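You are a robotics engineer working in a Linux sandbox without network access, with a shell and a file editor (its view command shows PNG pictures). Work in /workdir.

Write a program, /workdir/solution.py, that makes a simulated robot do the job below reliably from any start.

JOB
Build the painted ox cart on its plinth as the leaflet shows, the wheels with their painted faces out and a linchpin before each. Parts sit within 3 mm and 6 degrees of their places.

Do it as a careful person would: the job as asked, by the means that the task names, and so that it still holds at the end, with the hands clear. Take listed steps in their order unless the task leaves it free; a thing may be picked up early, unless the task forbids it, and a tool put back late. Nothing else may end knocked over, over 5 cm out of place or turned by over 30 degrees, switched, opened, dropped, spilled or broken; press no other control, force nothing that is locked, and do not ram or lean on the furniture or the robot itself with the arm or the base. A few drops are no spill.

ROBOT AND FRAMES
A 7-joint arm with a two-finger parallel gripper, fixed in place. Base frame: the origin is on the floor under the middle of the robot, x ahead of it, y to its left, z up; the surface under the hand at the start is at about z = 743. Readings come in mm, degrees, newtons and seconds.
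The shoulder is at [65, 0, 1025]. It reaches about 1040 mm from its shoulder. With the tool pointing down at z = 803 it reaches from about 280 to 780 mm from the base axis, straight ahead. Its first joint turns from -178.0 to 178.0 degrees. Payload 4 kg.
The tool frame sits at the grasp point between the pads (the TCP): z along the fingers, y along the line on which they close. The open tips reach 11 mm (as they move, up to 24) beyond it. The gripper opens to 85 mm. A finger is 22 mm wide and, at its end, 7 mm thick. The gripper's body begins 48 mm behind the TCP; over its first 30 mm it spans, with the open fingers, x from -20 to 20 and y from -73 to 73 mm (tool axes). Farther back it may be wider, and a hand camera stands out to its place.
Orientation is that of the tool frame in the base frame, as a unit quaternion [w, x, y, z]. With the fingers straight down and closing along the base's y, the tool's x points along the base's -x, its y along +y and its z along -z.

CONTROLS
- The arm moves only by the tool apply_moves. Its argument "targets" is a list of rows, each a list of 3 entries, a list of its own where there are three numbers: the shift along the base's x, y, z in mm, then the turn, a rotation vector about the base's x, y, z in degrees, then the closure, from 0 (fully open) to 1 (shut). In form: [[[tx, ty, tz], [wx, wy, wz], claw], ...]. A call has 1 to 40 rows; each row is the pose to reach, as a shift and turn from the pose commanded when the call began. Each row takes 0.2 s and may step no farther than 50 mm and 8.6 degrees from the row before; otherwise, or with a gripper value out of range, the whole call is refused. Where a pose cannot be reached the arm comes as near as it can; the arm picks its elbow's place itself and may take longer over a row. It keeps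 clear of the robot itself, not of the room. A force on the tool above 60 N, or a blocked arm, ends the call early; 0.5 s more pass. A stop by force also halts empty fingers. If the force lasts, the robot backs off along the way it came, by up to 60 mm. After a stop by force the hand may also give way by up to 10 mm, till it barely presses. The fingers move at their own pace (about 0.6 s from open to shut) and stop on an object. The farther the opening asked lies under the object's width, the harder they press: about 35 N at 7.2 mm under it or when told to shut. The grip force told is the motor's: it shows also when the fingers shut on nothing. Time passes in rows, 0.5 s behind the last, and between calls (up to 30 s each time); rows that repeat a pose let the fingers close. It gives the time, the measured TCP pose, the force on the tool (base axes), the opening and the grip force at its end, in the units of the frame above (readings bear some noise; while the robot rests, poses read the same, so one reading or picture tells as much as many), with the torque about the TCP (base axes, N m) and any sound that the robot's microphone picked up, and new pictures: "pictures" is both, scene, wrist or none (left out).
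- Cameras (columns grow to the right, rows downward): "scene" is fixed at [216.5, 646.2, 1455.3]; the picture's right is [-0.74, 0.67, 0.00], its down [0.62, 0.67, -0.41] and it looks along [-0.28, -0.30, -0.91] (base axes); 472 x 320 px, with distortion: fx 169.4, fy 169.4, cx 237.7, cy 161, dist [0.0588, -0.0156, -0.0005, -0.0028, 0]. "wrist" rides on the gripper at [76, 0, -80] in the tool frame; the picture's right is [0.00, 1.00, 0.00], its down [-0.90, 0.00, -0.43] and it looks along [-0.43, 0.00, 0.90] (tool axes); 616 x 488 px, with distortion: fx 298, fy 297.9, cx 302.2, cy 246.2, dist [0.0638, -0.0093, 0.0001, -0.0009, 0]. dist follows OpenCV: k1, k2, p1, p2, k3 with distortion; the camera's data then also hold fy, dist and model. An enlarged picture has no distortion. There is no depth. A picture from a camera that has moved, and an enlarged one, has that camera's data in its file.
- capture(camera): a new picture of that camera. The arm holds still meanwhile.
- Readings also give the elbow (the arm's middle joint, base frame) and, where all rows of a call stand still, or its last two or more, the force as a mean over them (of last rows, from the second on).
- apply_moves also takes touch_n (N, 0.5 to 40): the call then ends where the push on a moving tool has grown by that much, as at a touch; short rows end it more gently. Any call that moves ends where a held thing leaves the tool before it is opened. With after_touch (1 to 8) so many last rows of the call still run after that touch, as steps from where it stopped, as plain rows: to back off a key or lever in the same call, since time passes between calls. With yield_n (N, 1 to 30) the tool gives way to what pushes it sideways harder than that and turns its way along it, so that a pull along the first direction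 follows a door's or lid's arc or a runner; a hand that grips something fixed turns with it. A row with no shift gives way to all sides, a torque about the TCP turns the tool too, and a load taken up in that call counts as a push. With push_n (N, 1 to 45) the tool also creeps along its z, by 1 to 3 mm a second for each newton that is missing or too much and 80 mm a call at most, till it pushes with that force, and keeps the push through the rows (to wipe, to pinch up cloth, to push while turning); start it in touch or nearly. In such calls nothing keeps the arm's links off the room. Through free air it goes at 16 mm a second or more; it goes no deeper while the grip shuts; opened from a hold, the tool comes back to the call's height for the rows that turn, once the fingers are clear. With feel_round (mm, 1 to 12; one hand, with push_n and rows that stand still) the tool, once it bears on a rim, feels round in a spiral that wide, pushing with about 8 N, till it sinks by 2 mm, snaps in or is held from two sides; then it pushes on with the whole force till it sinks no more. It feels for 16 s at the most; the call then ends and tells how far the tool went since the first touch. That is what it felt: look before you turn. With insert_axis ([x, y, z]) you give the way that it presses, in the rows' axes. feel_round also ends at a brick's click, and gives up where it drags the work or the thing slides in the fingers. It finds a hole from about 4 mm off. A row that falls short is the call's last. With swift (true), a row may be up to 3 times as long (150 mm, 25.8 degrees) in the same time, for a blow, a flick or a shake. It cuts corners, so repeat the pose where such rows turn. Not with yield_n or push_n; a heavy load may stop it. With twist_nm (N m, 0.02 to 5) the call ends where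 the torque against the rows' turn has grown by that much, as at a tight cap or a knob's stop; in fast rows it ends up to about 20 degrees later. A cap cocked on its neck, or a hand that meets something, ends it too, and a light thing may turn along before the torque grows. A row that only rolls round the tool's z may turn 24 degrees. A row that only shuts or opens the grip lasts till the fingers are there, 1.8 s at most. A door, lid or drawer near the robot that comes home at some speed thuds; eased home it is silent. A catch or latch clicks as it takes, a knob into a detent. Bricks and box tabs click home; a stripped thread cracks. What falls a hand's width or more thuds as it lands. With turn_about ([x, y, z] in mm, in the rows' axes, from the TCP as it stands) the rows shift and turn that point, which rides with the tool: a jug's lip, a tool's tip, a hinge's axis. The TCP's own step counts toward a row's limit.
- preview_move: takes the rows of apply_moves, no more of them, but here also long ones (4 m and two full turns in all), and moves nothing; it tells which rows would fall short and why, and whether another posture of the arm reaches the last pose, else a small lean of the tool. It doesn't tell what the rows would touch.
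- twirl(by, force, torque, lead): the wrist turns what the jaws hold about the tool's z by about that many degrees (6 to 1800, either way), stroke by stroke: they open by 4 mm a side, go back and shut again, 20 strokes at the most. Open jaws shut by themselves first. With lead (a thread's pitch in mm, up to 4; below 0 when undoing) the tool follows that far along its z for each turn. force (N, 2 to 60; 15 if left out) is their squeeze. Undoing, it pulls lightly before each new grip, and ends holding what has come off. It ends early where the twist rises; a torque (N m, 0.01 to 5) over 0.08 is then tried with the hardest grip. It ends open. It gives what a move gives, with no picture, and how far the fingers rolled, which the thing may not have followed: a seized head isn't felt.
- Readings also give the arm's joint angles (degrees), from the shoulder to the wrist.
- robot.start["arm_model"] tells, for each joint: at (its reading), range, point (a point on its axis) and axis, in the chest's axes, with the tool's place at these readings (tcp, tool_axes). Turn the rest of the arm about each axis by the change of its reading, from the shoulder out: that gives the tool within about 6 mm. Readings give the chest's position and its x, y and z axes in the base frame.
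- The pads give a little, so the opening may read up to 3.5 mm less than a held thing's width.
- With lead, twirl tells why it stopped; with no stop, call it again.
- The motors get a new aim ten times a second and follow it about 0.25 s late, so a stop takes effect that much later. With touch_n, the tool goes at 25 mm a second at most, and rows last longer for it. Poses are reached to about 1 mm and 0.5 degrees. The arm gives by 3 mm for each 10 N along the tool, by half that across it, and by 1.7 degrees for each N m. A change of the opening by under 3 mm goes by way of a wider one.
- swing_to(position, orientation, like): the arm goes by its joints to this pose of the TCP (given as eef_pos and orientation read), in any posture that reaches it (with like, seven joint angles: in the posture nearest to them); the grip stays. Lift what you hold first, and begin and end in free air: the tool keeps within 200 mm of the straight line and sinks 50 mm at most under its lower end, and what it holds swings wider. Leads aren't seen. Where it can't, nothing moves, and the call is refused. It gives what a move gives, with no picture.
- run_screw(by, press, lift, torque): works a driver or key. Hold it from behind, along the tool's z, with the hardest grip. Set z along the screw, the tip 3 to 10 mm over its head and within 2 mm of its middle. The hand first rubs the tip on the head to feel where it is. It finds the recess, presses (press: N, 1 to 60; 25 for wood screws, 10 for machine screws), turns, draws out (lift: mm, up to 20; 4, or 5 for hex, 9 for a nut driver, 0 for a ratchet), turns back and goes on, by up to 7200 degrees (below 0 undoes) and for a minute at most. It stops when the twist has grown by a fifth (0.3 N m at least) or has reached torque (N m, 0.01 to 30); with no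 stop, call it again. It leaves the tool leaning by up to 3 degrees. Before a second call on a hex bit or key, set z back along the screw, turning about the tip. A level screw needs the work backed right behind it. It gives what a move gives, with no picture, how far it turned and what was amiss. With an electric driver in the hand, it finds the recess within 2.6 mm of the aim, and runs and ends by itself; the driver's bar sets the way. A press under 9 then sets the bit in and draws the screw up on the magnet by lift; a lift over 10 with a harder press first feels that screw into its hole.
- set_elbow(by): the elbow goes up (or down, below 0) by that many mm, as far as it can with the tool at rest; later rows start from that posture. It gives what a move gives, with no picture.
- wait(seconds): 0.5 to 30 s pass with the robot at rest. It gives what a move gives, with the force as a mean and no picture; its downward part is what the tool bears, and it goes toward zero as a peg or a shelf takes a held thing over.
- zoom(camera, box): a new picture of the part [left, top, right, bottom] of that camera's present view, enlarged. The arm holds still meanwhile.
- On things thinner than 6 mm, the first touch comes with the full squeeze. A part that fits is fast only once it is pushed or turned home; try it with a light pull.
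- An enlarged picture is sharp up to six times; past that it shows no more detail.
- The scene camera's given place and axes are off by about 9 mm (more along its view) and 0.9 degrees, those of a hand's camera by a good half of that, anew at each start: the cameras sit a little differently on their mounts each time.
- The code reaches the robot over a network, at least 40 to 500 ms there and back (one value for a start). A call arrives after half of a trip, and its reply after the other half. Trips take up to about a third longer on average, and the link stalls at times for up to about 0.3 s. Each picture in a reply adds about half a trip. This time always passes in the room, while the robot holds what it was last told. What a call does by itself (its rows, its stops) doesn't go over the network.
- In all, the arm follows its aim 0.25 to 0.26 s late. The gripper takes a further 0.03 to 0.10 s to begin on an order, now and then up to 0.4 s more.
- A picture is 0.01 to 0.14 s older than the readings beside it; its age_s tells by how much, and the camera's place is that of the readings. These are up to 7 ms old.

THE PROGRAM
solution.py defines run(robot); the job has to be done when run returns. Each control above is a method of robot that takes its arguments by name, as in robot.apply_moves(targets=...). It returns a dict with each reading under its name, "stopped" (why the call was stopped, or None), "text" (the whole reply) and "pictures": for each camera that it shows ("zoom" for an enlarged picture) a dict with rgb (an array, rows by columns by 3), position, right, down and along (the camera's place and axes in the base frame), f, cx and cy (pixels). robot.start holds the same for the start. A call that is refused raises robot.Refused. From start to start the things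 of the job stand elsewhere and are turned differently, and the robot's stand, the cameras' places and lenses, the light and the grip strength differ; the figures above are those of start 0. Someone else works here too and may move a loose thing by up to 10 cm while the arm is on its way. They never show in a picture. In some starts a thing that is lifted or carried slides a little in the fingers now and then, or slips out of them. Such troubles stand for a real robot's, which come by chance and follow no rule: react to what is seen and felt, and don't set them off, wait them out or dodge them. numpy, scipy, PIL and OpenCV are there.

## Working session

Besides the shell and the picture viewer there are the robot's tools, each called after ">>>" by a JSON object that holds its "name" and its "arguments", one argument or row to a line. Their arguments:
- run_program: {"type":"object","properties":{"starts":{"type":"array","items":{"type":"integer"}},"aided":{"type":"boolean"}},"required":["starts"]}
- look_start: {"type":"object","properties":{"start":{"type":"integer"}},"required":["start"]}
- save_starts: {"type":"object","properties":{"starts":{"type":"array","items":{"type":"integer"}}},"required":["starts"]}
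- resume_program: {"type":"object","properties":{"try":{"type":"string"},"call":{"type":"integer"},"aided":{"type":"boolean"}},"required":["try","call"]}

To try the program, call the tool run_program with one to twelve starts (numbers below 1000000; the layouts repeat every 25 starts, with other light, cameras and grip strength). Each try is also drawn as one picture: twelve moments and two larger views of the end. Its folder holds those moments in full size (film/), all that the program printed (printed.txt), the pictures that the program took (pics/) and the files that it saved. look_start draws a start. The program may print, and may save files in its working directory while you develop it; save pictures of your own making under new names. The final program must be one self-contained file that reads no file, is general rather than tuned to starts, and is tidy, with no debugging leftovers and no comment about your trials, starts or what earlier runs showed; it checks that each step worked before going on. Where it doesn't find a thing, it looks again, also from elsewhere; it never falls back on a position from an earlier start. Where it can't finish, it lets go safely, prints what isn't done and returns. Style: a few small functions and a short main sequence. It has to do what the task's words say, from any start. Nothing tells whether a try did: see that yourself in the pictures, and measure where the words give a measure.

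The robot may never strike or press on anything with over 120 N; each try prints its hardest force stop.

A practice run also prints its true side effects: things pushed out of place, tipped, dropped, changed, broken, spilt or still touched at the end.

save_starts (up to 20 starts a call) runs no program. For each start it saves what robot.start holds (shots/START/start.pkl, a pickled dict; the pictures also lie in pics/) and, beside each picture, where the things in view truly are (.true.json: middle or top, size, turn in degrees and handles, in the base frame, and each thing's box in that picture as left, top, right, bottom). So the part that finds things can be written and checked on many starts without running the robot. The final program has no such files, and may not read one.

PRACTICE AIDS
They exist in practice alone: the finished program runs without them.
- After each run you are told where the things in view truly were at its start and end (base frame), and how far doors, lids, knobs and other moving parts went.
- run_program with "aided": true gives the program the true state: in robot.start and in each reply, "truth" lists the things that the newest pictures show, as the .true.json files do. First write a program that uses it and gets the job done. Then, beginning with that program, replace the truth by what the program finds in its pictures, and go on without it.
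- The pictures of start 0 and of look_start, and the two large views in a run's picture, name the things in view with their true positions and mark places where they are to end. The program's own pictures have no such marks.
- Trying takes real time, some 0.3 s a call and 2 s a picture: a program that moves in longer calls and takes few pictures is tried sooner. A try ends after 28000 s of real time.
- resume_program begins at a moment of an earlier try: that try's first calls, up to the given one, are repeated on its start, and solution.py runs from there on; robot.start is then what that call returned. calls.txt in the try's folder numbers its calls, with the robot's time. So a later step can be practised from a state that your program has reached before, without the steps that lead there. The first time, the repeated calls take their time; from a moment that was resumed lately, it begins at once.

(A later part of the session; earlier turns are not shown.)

View /workdir/tmp/a.png

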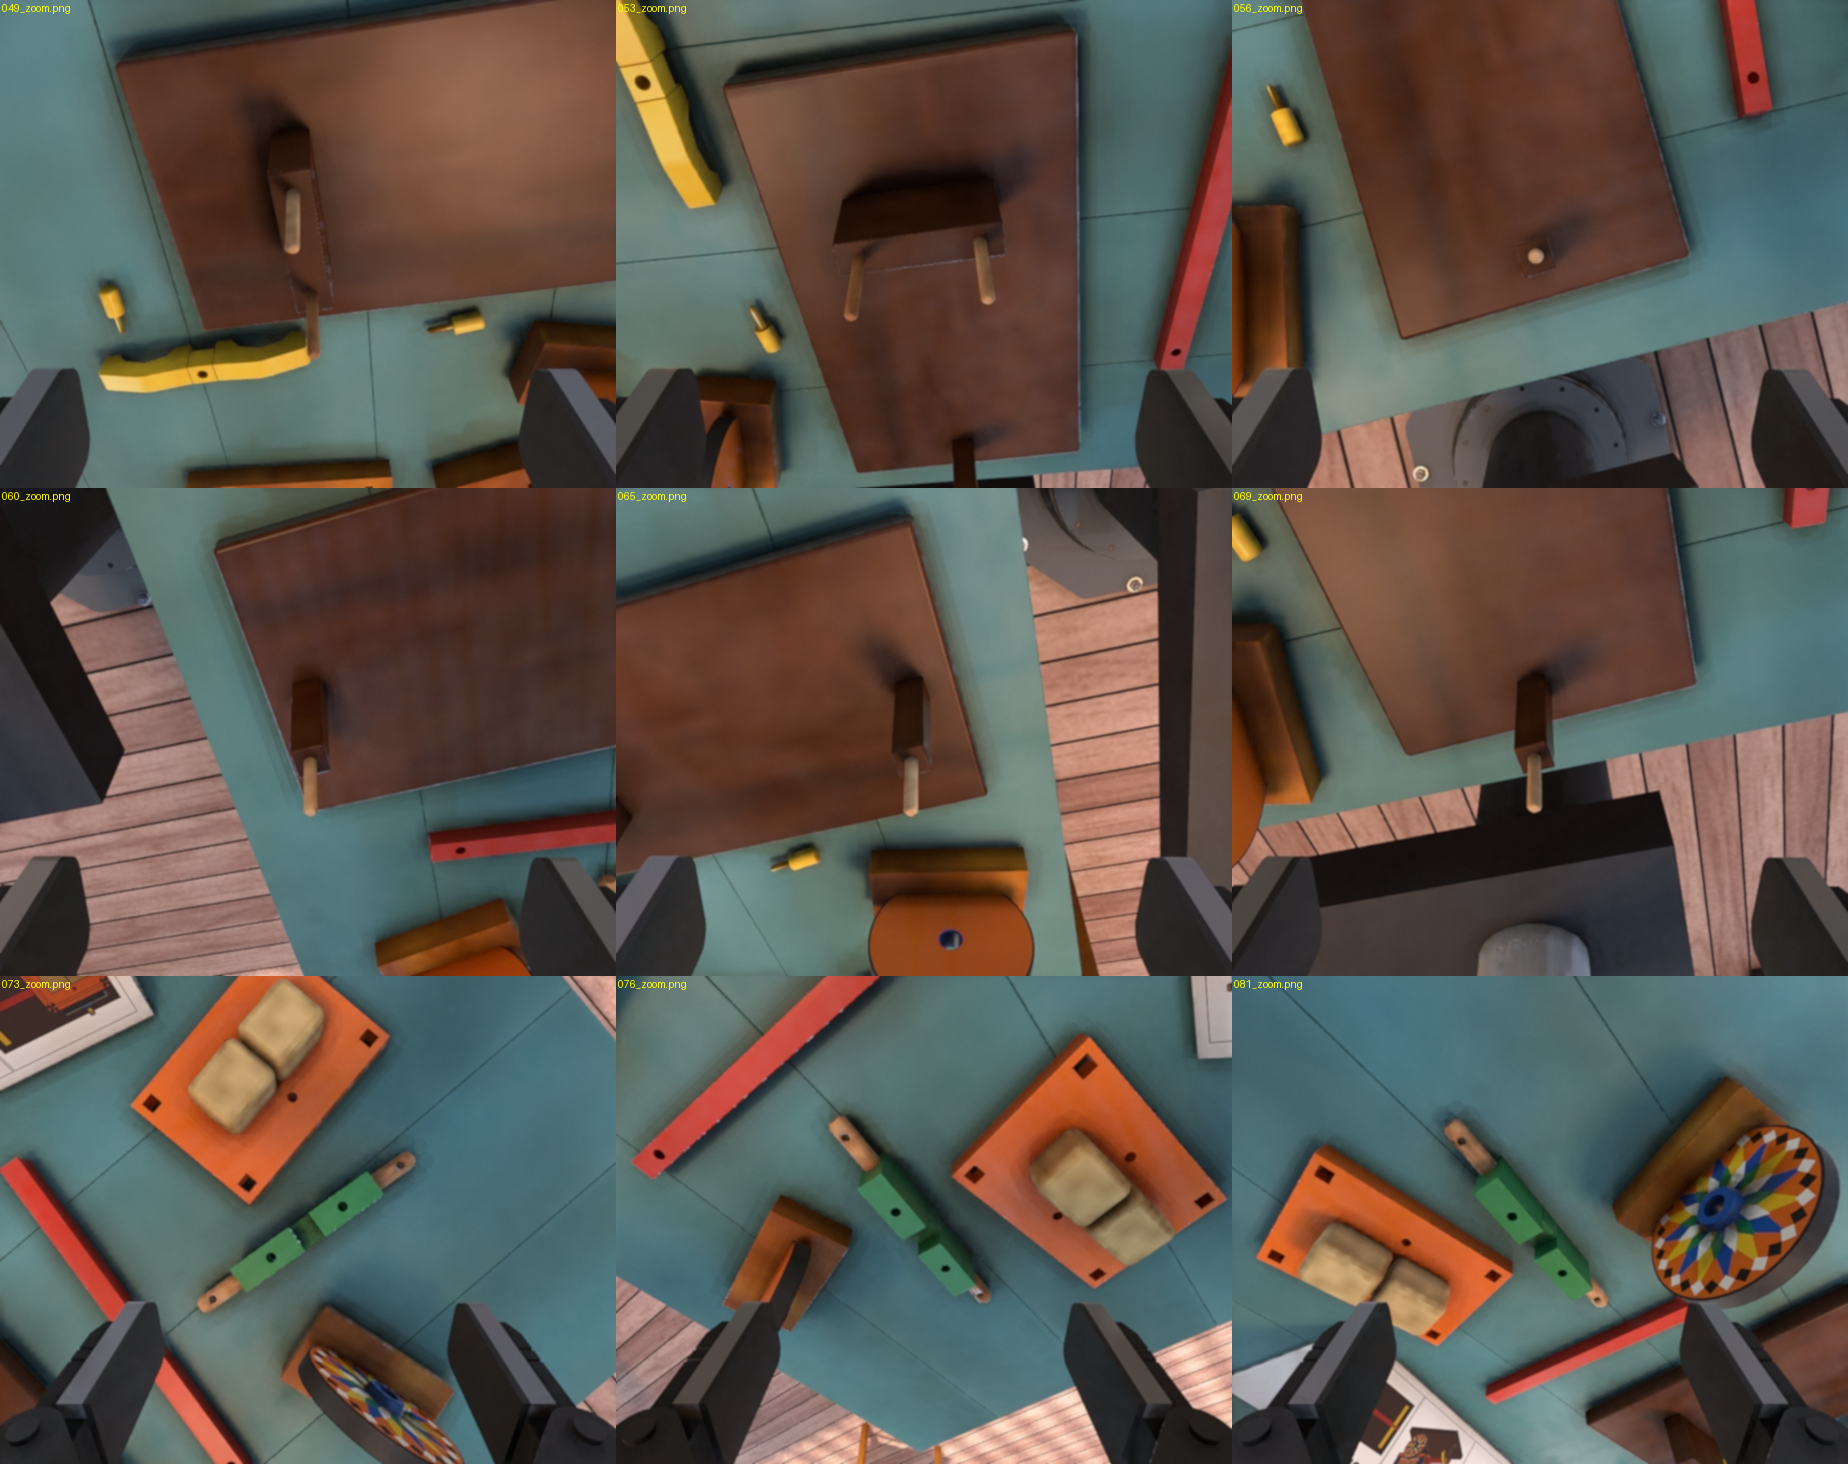

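View /workdir/tmp/b.png

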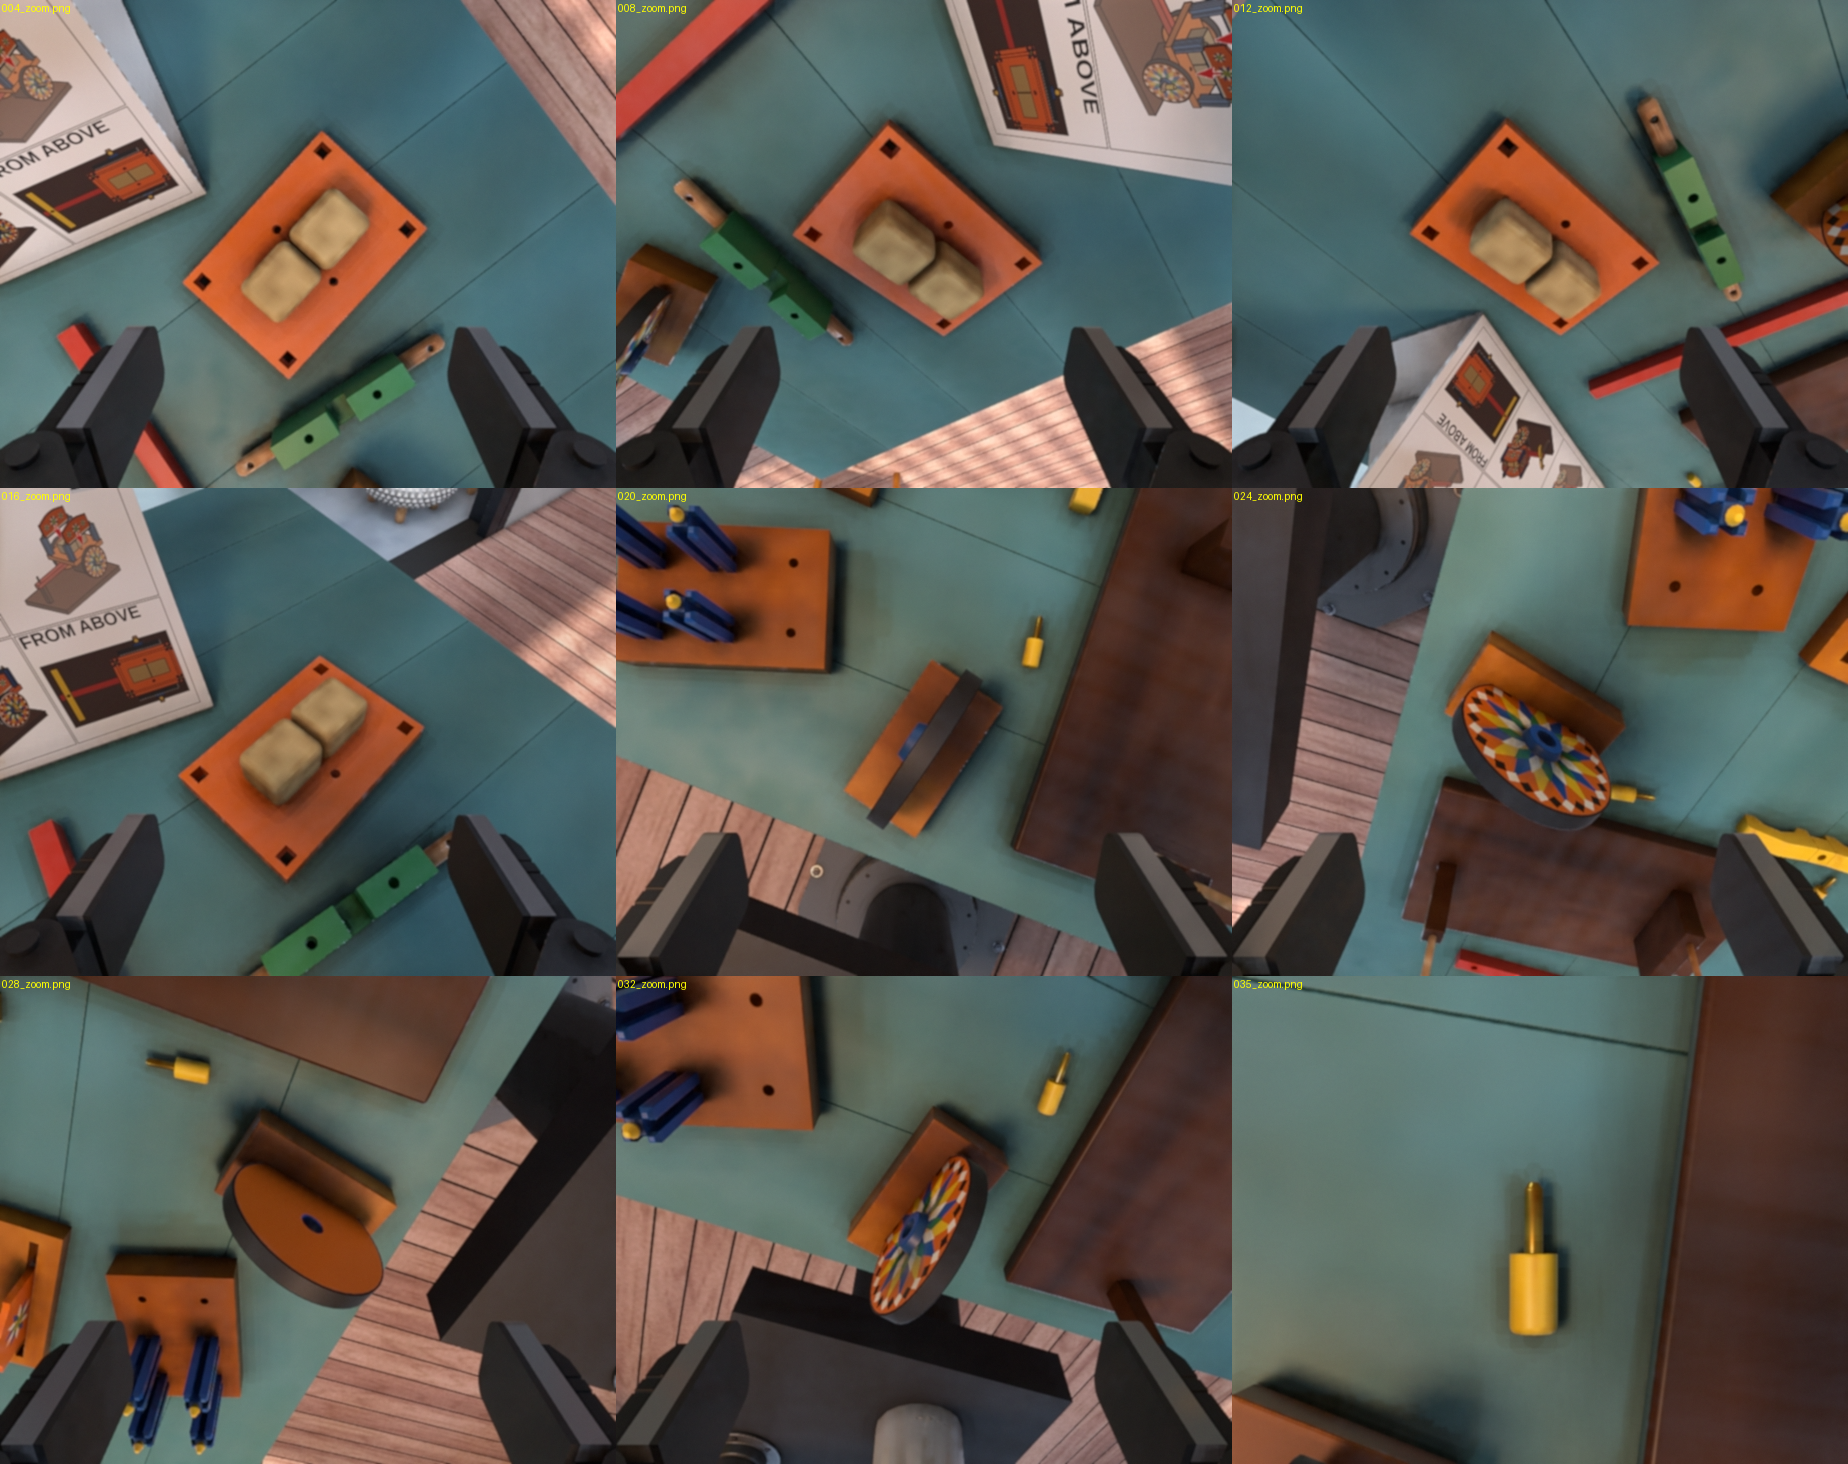

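View /workdir/tmp/c.png

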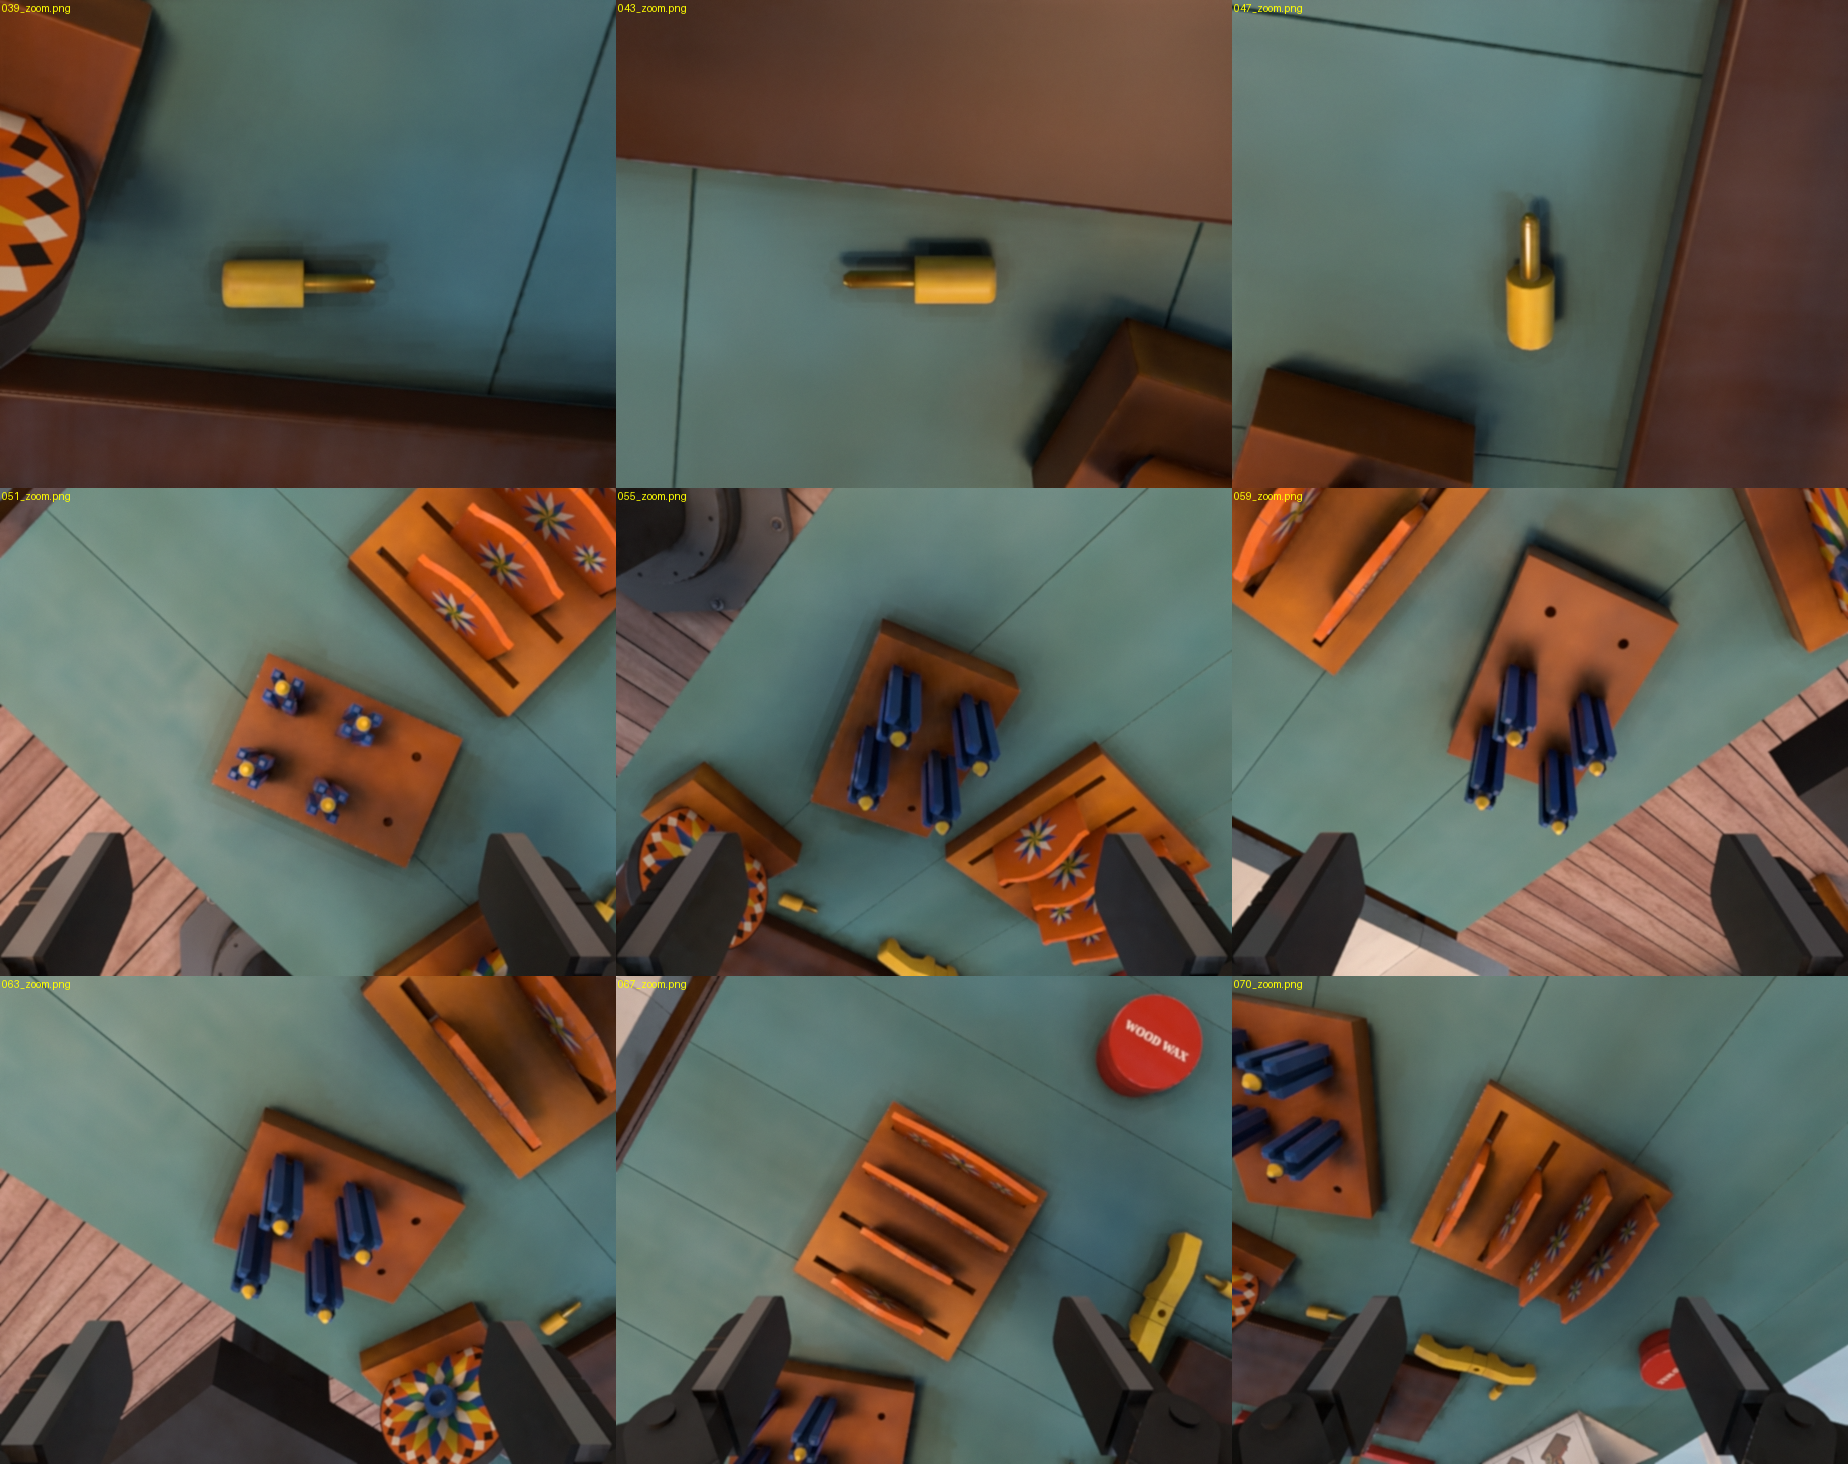

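View /workdir/tmp/d.png

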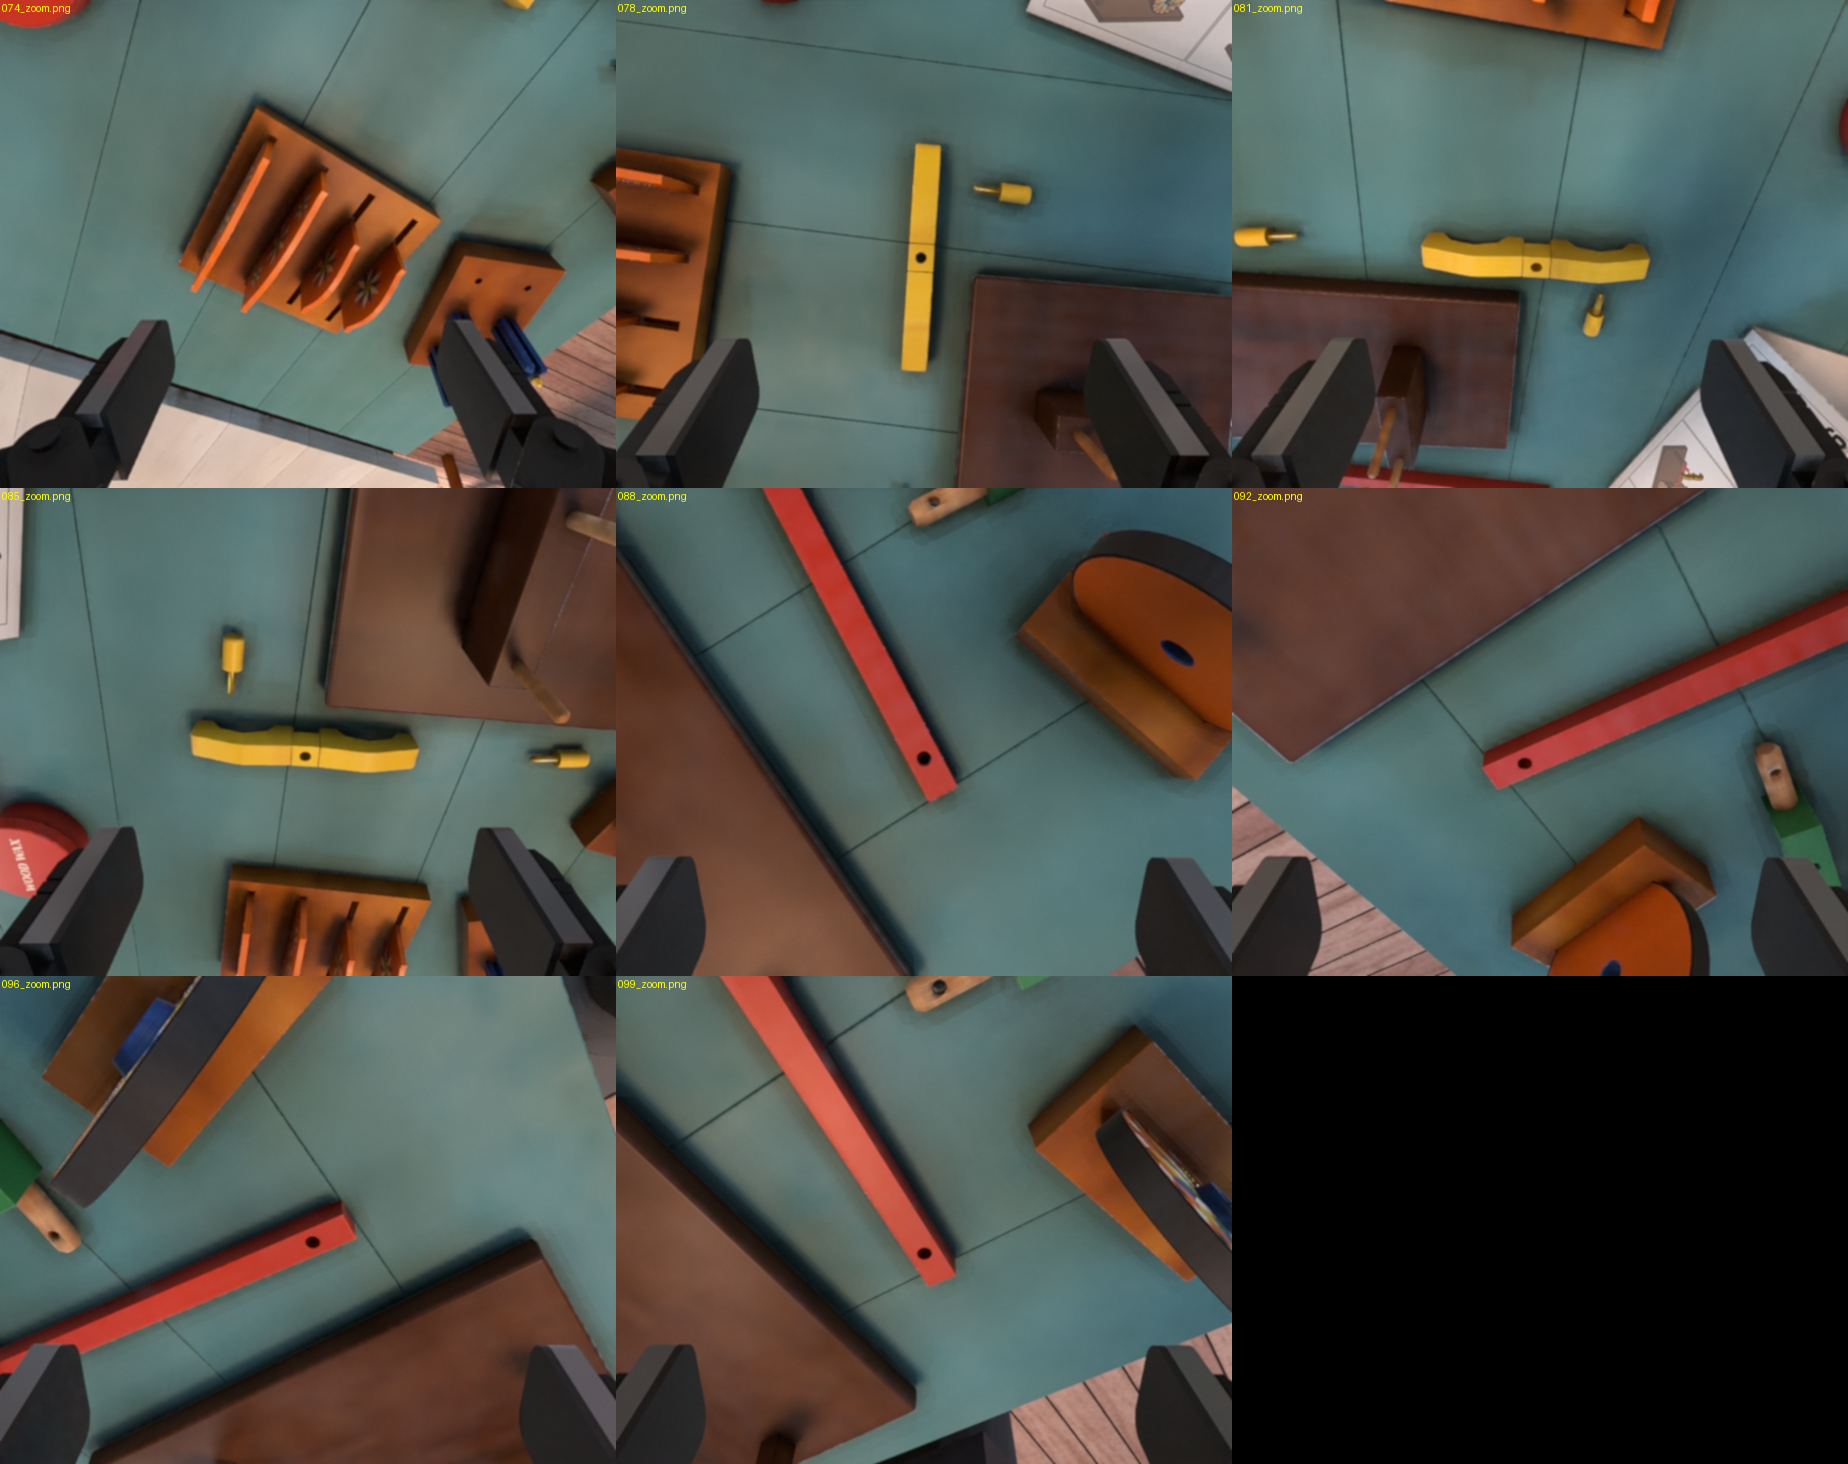

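```bash
cd /workdir; ls runs/007_start2; head -20 runs/007_start2/printed.txt; python3 - <<'E'
import pickle
L=pickle.load(open('runs/007_start2/log.pkl','rb'))
T={}
for e in L:
    for t in e['r'].get('truth',[]): T[(t['name'],tuple(t['centre']))]=t
for k,t in sorted(T.items()): print(t)
print(L[0]['r'])
E
```

```text
calls.txt
film
film.png
log.pkl
pics
printed.txt
solution.py
[ 575.5 -401.2  961. ] err [ 0.6 -0.1  0.4] 0.25 [-38.  34.   0.  80.  -0.  40.   0.] [-37.6, 34.4, 0.6, 80.0, -0.4, 40.9, 0.2] None 7.7
[ 652.7 -354.5  944.7] err [0.7 0.2 0.2] 0.1 [-27.  70.  -0.   5.  10. 107.  82.] [-26.6, 70.5, -0.6, 3.9, 10.9, 107.3, 81.6] None 13.7
[ 549.3 -487.5  944.7] err [ 0.  -0.   0.3] 0.28 [-49.  70.   0.   5. -10. 107. -81.] [-49.5, 68.8, -1.8, 7.8, -8.5, 104.9, -81.0] None 23.8
[ 502.7 -344.5  919. ] err [-0.   0.  -0.2] 0.34 [-38.  29.  -0. 132.   0. -36.  -0.] [-37.1, 28.9, 1.4, 131.8, 1.4, -35.6, -1.7] None 32.8
[308.9  98.2 997. ] err [-0.5  0.4  0.1] 0.17 [ 21. -20.  -0. 137.  -0.  38.   1.] [20.3, -20.0, -0.9, 136.9, -0.3, 38.1, 0.5] None 38.4
[308.1 188.4 980.7] err [0.5 0.2 0. ] 0.27 [ 46.   8.  -0. 112.  10.  65.  61.] [44.3, 8.0, -1.6, 111.7, 10.1, 65.0, 60.8] None 43.3
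[369.9  31.6 980.7] err [-0.   0.5 -0.4] 0.21 [ -3.   8.  -0. 112. -10.  65. -60.] [0.7, 7.8, 4.6, 112.1, -10.7, 64.9, -59.9] None 51.3
[417.4 140.9 980.7] err [ 0.3 -0.1  0.2] 0.11 [21. 21. -0. 94.  0. 75.  0.] [20.3, 21.3, -1.4, 93.4, 0.6, 75.3, -0.4] None 56.2
[410.1  55.  942. ] err [ 0.3 -0.5 -0. ] 0.27 [  9.   0.  -0. 135.  -0.  20.   1.] [11.4, 0.3, 3.2, 135.0, -1.6, 19.8, 2.4] None 61.0
[428.9 143.2 925.7] err [-0.1  0.4  0. ] 0.06 [ 28.  22.   0. 104.  11.  58.  64.] [26.4, 22.0, -2.8, 104.0, 12.3, 58.2, 63.1] None 66.0
[455.1 -23.2 925.7] err [ 0.   0.1 -0.3] 0.31 [-11.  22.  -0. 104. -11.  58. -64.] [-10.6, 21.6, 0.4, 104.6, -11.4, 57.4, -63.7] None 74.3
[525.2  73.1 925.7] err [-0.1  0.   0.3] 0.4 [ 9. 35.  0. 81.  0. 74.  0.] [8.2, 35.3, -1.2, 80.8, 0.9, 74.1, -0.9] None 79.4
[354.4 274.9 989. ] err [-0.5  0.1 -0.1] 0.09 [ 43.   2.  -0. 122.  -0.  31.   0.] [37.5, 1.7, -5.6, 122.4, 0.6, 30.9, -0.6] None 83.5
[320.5 358.6 972.7] err [-0.2 -0.2 -0.2] 0.03 [60. 24.  0. 91. 10. 69. 69.] [58.3, 24.1, -3.3, 90.8, 11.7, 68.8, 67.1] None 88.8
[435.5 235.4 972.7] err [ 0.2 -0.2 -0.4] 0.36 [ 25.  24.  -0.  91. -10.  69. -68.] [26.2, 23.9, 1.6, 91.0, -11.1, 68.5, -67.6] None 97.5
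[439.6 354.5 972.7] err [ 0.   0.2 -0.6] 0.24 [43. 39.  0. 64.  0. 87.  0.] [42.7, 39.4, -0.7, 64.1, 0.6, 86.4, -0.4] None 102.8
[548.7 268.4 971. ] err [ 0.1 -0.4  0.3] 0.2 [29. 22. -0. 99. -0. 34.  0.] [28.6, 22.0, 0.1, 99.3, -0.1, 33.6, 0.3] None 107.4
[536.4 357.8 954.7] err [ 0.1  0.3 -0.4] 0.07 [42. 45.  0. 56. 10. 81. 75.] [41.0, 45.2, -1.9, 56.2, 11.2, 81.2, 74.5] None 113.1
[617.6 210.2 954.7] err [-0.2  0.  -0.1] 0.36 [ 15.  45.  -0.  56. -10.  81. -75.] [16.0, 45.0, 1.0, 56.5, -10.3, 81.0, -74.5] None 122.5
no ik [467.88517472 224.06071493 929.01816781] 6.247611267873147
{'name': 'cart axle', 'centre': [490.0, -371.0, 760.0], 'size': [192.0, 20.0, 34.0], 'yaw': -95.0, 'tilt': 0, 'foot_top_z': [743.0, 777.0]}
{'name': 'cart bed', 'centre': [601.0, -421.0, 768.0], 'size': [112.0, 160.0, 50.0], 'yaw': -170.0, 'tilt': 0, 'foot_top_z': [743.0, 793.0]}
{'name': 'cart plinth', 'centre': [455.0, -60.0, 805.0], 'size': [176.0, 315.0, 123.0], 'yaw': -88.0, 'tilt': 0, 'foot_top_z': [743.0, 866.0]}
{'name': 'cart pole', 'centre': [522.0, -226.0, 750.0], 'size': [16.0, 295.0, 14.0], 'yaw': -94.0, 'tilt': 0, 'foot_top_z': [743.0, 757.0]}
{'name': 'cart wheel', 'centre': [339.0, 110.0, 804.0], 'size': [110.0, 110.0, 18.0], 'yaw': 78.0, 'tilt': 90, 'foot_top_z': [749.0, 859.0]}
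{'name': 'cart wheel', 'centre': [380.0, -336.0, 804.0], 'size': [110.0, 110.0, 18.0], 'yaw': 107.0, 'tilt': 90, 'foot_top_z': [749.0, 859.0]}
{'name': 'grooved stake', 'centre': [348.0, 312.0, 796.0], 'size': [18.0, 18.0, 84.0], 'yaw': -71.0, 'tilt': 0, 'foot_top_z': [754.0, 838.0]}
{'name': 'grooved stake', 'centre': [363.0, 266.0, 796.0], 'size': [18.0, 18.0, 84.0], 'yaw': -71.0, 'tilt': 0, 'foot_top_z': [754.0, 838.0]}
{'name': 'grooved stake', 'centre': [393.0, 328.0, 796.0], 'size': [18.0, 18.0, 84.0], 'yaw': -71.0, 'tilt': 0, 'foot_top_z': [754.0, 838.0]}
{'name': 'grooved stake', 'centre': [409.0, 282.0, 796.0], 'size': [18.0, 18.0, 84.0], 'yaw': -71.0, 'tilt': 0, 'foot_top_z': [754.0, 838.0]}
{'name': 'linchpin', 'centre': [442.0, 60.0, 749.0], 'size': [12.0, 12.0, 38.0], 'yaw': -81.0, 'tilt': 90, 'foot_top_z': [743.0, 755.0]}
{'name': 'linchpin', 'centre': [667.0, 20.0, 749.0], 'size': [12.0, 12.0, 38.0], 'yaw': -1.0, 'tilt': 90, 'foot_top_z': [743.0, 755.0]}
{'name': 'long cart board', 'centre': [599.0, 283.0, 778.0], 'size': [128.0, 5.0, 61.0], 'yaw': -92.0, 'tilt': 0, 'foot_top_z': [748.0, 809.0]}
{'name': 'long cart board', 'centre': [643.0, 282.0, 778.0], 'size': [128.0, 5.0, 61.0], 'yaw': -92.0, 'tilt': 0, 'foot_top_z': [748.0, 809.0]}
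{'name': 'short cart board', 'centre': [511.0, 285.0, 778.0], 'size': [80.0, 5.0, 61.0], 'yaw': -92.0, 'tilt': 0, 'foot_top_z': [748.0, 809.0]}
{'name': 'short cart board', 'centre': [555.0, 284.0, 778.0], 'size': [80.0, 5.0, 61.0], 'yaw': -92.0, 'tilt': 0, 'foot_top_z': [748.0, 809.0]}
{'stopped': None, 'text': 'time: 8.8\neef_pos: [576.1, -401.1, 961.4]\norientation: [0.071, 0.924, -0.317, 0.203]\nft_force: [1.1, -0.7, 0.5]\nmean force: [0.07, 0.05, -0.27]\nft_torque: [0.01, -0.01, 0.03]\ngripper_width: 85.2\ngrasp_force: 0.1\njoint angles: [-37.6, 34.4, 0.6, 80.0, -0.3, 40.9, 0.2]\nelbow: [243.9, -148.9, 1372.8]\nchest position: [-0.0, -0.0, 1024.8]\nchest axes: [[1.0, 0.0, 0.0], [0.0, 1.0, 0.0], [0.0, 0.0, 1.0]]', 'time': 8.8, 'eef_pos': [576.1, -401.1, 961.4], 'orientation': [0.071, 0.924, -0.317, 0.203], 'ft_force': [1.1, -0.7, 0.5], 'mean force': [0.07, 0.05, -0.27], 'ft_torque': [0.01, -0.01, 0.03], 'gripper_width': 85.2, 'grasp_force': 0.1, 'joint angles': [-37.6, 34.4, 0.6, 80.0, -0.3, 40.9, 0.2], 'elbow': [243.9, -148.9, 1372.8], 'chest position': [-0.0, -0.0, 1024.8], 'chest axes': [[1.0, 0.0, 0.0], [0.0, 1.0, 0.0], [0.0, 0.0, 1.0]], 'truth': [{'name': 'cart plinth', 'centre': [455.0, -60.0, 805.0], 'size': [176.0, 315.0, 123.0], 'yaw': -88.0, 'tilt': 0, 'foot_top_z': [743.0, 866.0]}, {'name': 'cart axle', 'centre': [490.0, -371.0, 760.0], 'size': [192.0, 20.0, 34.0], 'yaw': -95.0, 'tilt': 0, 'foot_top_z': [743.0, 777.0]}, {'name': 'cart pole', 'centre': [522.0, -226.0, 750.0], 'size': [16.0, 295.0, 14.0], 'yaw': -94.0, 'tilt': 0, 'foot_top_z': [743.0, 757.0]}, {'name': 'cart bed', 'centre': [601.0, -421.0, 768.0], 'size': [112.0, 160.0, 50.0], 'yaw': -170.0, 'tilt': 0, 'foot_top_z': [743.0, 793.0]}, {'name': 'cart wheel', 'centre': [339.0, 110.0, 804.0], 'size':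 [110.0, 110.0, 18.0], 'yaw': 78.0, 'tilt': 90, 'foot_top_z': [749.0, 859.0]}, {'name': 'cart wheel', 'centre': [380.0, -336.0, 804.0], 'size': [110.0, 110.0, 18.0], 'yaw': 107.0, 'tilt': 90, 'foot_top_z': [749.0, 859.0]}, {'name': 'linchpin', 'centre': [442.0, 60.0, 749.0], 'size': [12.0, 12.0, 38.0], 'yaw': -81.0, 'tilt': 90, 'foot_top_z': [743.0, 755.0]}, {'name': 'linchpin', 'centre': [667.0, 20.0, 749.0], 'size': [12.0, 12.0, 38.0], 'yaw': -1.0, 'tilt': 90, 'foot_top_z': [743.0, 755.0]}, {'name': 'grooved stake', 'centre': [348.0, 312.0, 796.0], 'size': [18.0, 18.0, 84.0], 'yaw': -71.0, 'tilt': 0, 'foot_top_z': [754.0, 838.0]}, {'name': 'grooved stake', 'centre': [393.0, 328.0, 796.0], 'size': [18.0, 18.0, 84.0], 'yaw': -71.0, 'tilt': 0, 'foot_top_z': [754.0, 838.0]}, {'name': 'grooved stake', 'centre': [363.0, 266.0, 796.0], 'size': [18.0, 18.0, 84.0], 'yaw': -71.0, 'tilt': 0, 'foot_top_z': [754.0, 838.0]}, {'name': 'grooved stake', 'centre': [409.0, 282.0, 796.0], 'size': [18.0, 18.0, 84.0], 'yaw': -71.0, 'tilt': 0, 'foot_top_z': [754.0, 838.0]}, {'name': 'long cart board', 'centre': [599.0, 283.0, 778.0], 'size': [128.0, 5.0, 61.0], 'yaw': -92.0, 'tilt': 0, 'foot_top_z': [748.0, 809.0]}, {'name': 'short cart board', 'centre': [511.0, 285.0, 778.0], 'size': [80.0, 5.0, 61.0], 'yaw': -92.0, 'tilt': 0, 'foot_top_z': [748.0, 809.0]}, {'name': 'long cart board', 'centre': [643.0, 282.0, 778.0], 'size': [128.0, 5.0, 61.0], 'yaw': -92.0, 'tilt': 0, 'foot_top_z': [748.0, 809.0]}, {'name': 'short cart board', 'centre': [555.0, 284.0, 778.0], 'size': [80.0, 5.0, 61.0], 'yaw': -92.0, 'tilt': 0, 'foot_top_z': [748.0, 809.0]}]}
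```

```bash
mkdir -p /workdir/src /workdir/dev; cd /workdir; cat > dev/eng.py <<'E'
"""offline geometry measuring engine"""
import numpy as np, cv2, json, glob
from PIL import Image
from scipy.spatial import ConvexHull
from scipy.spatial.transform import Rotation as Rot
from scipy.optimize import least_squares
def T(x=0,y=0,z=0,rx=0,ry=0,rz=0):
    M=np.eye(4); M[:3,:3]=Rot.from_euler('xyz',[rx,ry,rz],degrees=True).as_matrix(); M[:3,3]=x,y,z; return M
def ap(M,P): return P@M[:3,:3].T+M[:3,3]
class V:
    def __init__(s,f):
        d=json.load(open(f[:-3]+'json')); rgb=np.array(Image.open(f).convert('RGB')); s.name=f
        s.K=np.array([[d['f'],0,d['cx']],[0,d.get('fy',d['f']),d['cy']],[0,0,1.]])
        if 'dist' in d: rgb=cv2.undistort(rgb,s.K,np.array(d['dist']))
        s.rgb=rgb; s.M=np.eye(4); s.M[:3,:3]=Rot.from_matrix(np.c_[d['right'],d['down'],d['along']]).as_matrix(); s.M[:3,3]=d['position']
        s.im=cv2.GaussianBlur(rgb.astype(np.float32),(0,0),0.6); s.fix=np.eye(4); s.k=np.zeros(3)
    def C(s): return s.M@s.fix
    def proj(s,P):
        Q=ap(np.linalg.inv(s.C()),P); return Q[...,:2]/Q[...,2:]*np.diag(s.K)[:2]*(1+s.k[0])+s.K[:2,2]+s.k[1:]*s.K[0,0]/298
    def ray(s,uv):
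        uv=np.array(uv,float); return np.c_[((uv-s.K[:2,2]-s.k[1:]*s.K[0,0]/298)/np.diag(s.K)[:2]/(1+s.k[0])).reshape(-1,2),np.ones(uv.size//2)]@s.C()[:3,:3].T
    def rect(s,M,x0,x1,y0,y1,res):
        X,Y=np.meshgrid(np.arange(x0,x1,1/res),np.arange(y1,y0,-1/res))
        uv=s.proj(ap(M,np.dstack([X,Y,0*X]))).astype(np.float32)
        return cv2.remap(s.rgb,uv[...,0],uv[...,1],cv2.INTER_CUBIC)
def search(v,P,D,R):
    uv=v.proj(P); t=v.proj(P+D*.1)-uv; t/=np.linalg.norm(t,axis=1)[:,None]; n=t[:,::-1]*[1,-1]
    o=np.arange(-R-1,R+1.01,.5); S=(uv[:,None]+o[None,:,None]*n[:,None]).astype(np.float32)
    pr=sum(cv2.remap(v.im,(S+k*t[:,None]).astype(np.float32),None,cv2.INTER_LINEAR) for k in(-1,0,1))/3
    g=pr[:,2:]-pr[:,:-2]; g=np.linalg.norm(g-0.8*g.mean(2,keepdims=True),axis=2)
    i=np.clip(g.argmax(1),1,g.shape[1]-2); r=np.arange(len(i)); a,b,c=g[r,i-1],g[r,i],g[r,i+1]
    off=o[i+1]+.25*(a-c)/np.minimum(a-2*b+c,-1e-6)
    ok=(b>5)&(b>=a)&(b>=c)&(uv>R+3).all(1)&(uv<np.array([616,488])-R-3).all(1)
    return uv+off[:,None]*n,n,ok
E
cat > dev/cal1.py <<'E'
from eng import *
import pickle
vs=[V(f) for f in sorted(glob.glob('../runs/006_start2/pics/*_wrist.png'))]
print([v.name[-13:] for v in vs]); vs=vs[1:]
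def rectpts(h,w,l):
    c=np.array([[-w,-l,h],[w,-l,h],[w,l,h],[-w,l,h]]); P=[];D=[];N=[]
    for i in range(4):
        a,b=c[i],c[(i+1)%4]; t=np.linspace(.03,.97,60)[:,None]; d=(b-a)/np.linalg.norm(b-a)
        P.append(a+t*(b-a)); D.append(np.tile(d,(60,1))); N.append(np.tile([d[1],-d[0],0],(60,1)))
    return np.vstack(P),np.vstack(D),np.vstack(N)
x=np.array([0,0,0,0,0,0,455,-60,743,-88,14,88,157.5,0,0,0.])
def setx(x):
    for v in vs: v.fix=T(*x[:6]); v.k=x[13:16]*[.01,1,1]
    return T(*x[6:9],rz=x[9])
def pts(x,low):
    P,D,N=rectpts(*x[10:13]); P[low,2]=0; return P
for R,free in((12,range(10)),(8,range(10)),(4,range(11)),(3,range(11)),(2,range(11)),(2,range(13)),(2,list(range(11))+[13,14,15])):
    free=list(free); M=setx(x); obs=[]
    P,D,N=rectpts(*x[10:13])
    for v in vs:
        c=ap(np.linalg.inv(M),v.C()[:3,3]); low=((c-P)*N).sum(1)>0
        q,n,ok=search(v,ap(M,pts(x,low)),D@M[:3,:3].T,R); obs.append((low,q,n,ok&(~low if R<3 else True)))
    def f(y):
        z=x.copy(); z[free]=y; M=setx(z)
        return np.concatenate([((v.proj(ap(M,pts(z,low)))-q)*n).sum(1)[ok] for v,(low,q,n,ok) in zip(vs,obs)]+[(y-x[free])*.01])
    o=least_squares(f,x[free],loss='cauchy',f_scale=R/6); x[free]=o.x
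    print(R,np.round(x,2),np.median(abs(o.fun)))
    if len(free)==11: pickle.dump(x.copy(),open('x1.pkl','wb'))
E
cd dev; python3 cal1.py
```

```text
['000_wrist.png', '005_wrist.png', '008_wrist.png', '012_wrist.png', '015_wrist.png', '019_wrist.png', '022_wrist.png', '026_wrist.png', '030_wrist.png', '035_wrist.png']
12 [ 5.0000e-02  5.6300e+00 -3.5800e+00  5.3000e-01  6.0000e-01 -2.0000e-01
  4.5483e+02 -5.9230e+01  7.4887e+02 -8.7790e+01  1.4000e+01  8.8000e+01
  1.5750e+02  0.0000e+00  0.0000e+00  0.0000e+00] 0.23512551048106817
8 [-1.2000e-01  5.0100e+00 -3.2800e+00  4.5000e-01  6.2000e-01 -1.8000e-01
  4.5482e+02 -5.9260e+01  7.4861e+02 -8.7800e+01  1.4000e+01  8.8000e+01
  1.5750e+02  0.0000e+00  0.0000e+00  0.0000e+00] 0.21645229896527163
4 [-2.1000e-01  3.7600e+00 -1.7100e+00  3.1000e-01  6.4000e-01 -1.6000e-01
  4.5483e+02 -5.9360e+01  7.6152e+02 -8.7820e+01 -1.7000e-01  8.8000e+01
  1.5750e+02  0.0000e+00  0.0000e+00  0.0000e+00] 0.1472608877279721
3 [-3.2000e-01  3.8700e+00 -1.7300e+00  3.2000e-01  6.5000e-01 -1.8000e-01
  4.5483e+02 -5.9360e+01  7.6142e+02 -8.7790e+01 -3.0000e-02  8.8000e+01
  1.5750e+02  0.0000e+00  0.0000e+00  0.0000e+00] 0.15277304728485797
2 [-5.3000e-01  3.8900e+00 -1.6600e+00  3.2000e-01  6.8000e-01 -1.7000e-01
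  4.5482e+02 -5.9390e+01  7.6142e+02 -8.7790e+01 -8.0000e-02  8.8000e+01
  1.5750e+02  0.0000e+00  0.0000e+00  0.0000e+00] 0.13778861541388465
2 [-1.6000e-01  3.2500e+00 -6.8000e-01  2.4000e-01  6.3000e-01 -1.3000e-01
  4.5481e+02 -5.9350e+01  7.6153e+02 -8.7850e+01  6.0000e-02  8.7500e+01
  1.5711e+02  0.0000e+00  0.0000e+00  0.0000e+00] 0.1253619481405882
2 [-5.4000e-01  2.6600e+00  5.0000e-02  2.5000e-01  5.3000e-01 -1.4000e-01
  4.5482e+02 -5.9360e+01  7.6155e+02 -8.7840e+01  1.1000e-01  8.7500e+01
  1.5711e+02 -2.0000e-01 -8.7000e-01 -4.8000e-01] 0.11864969798011918
```

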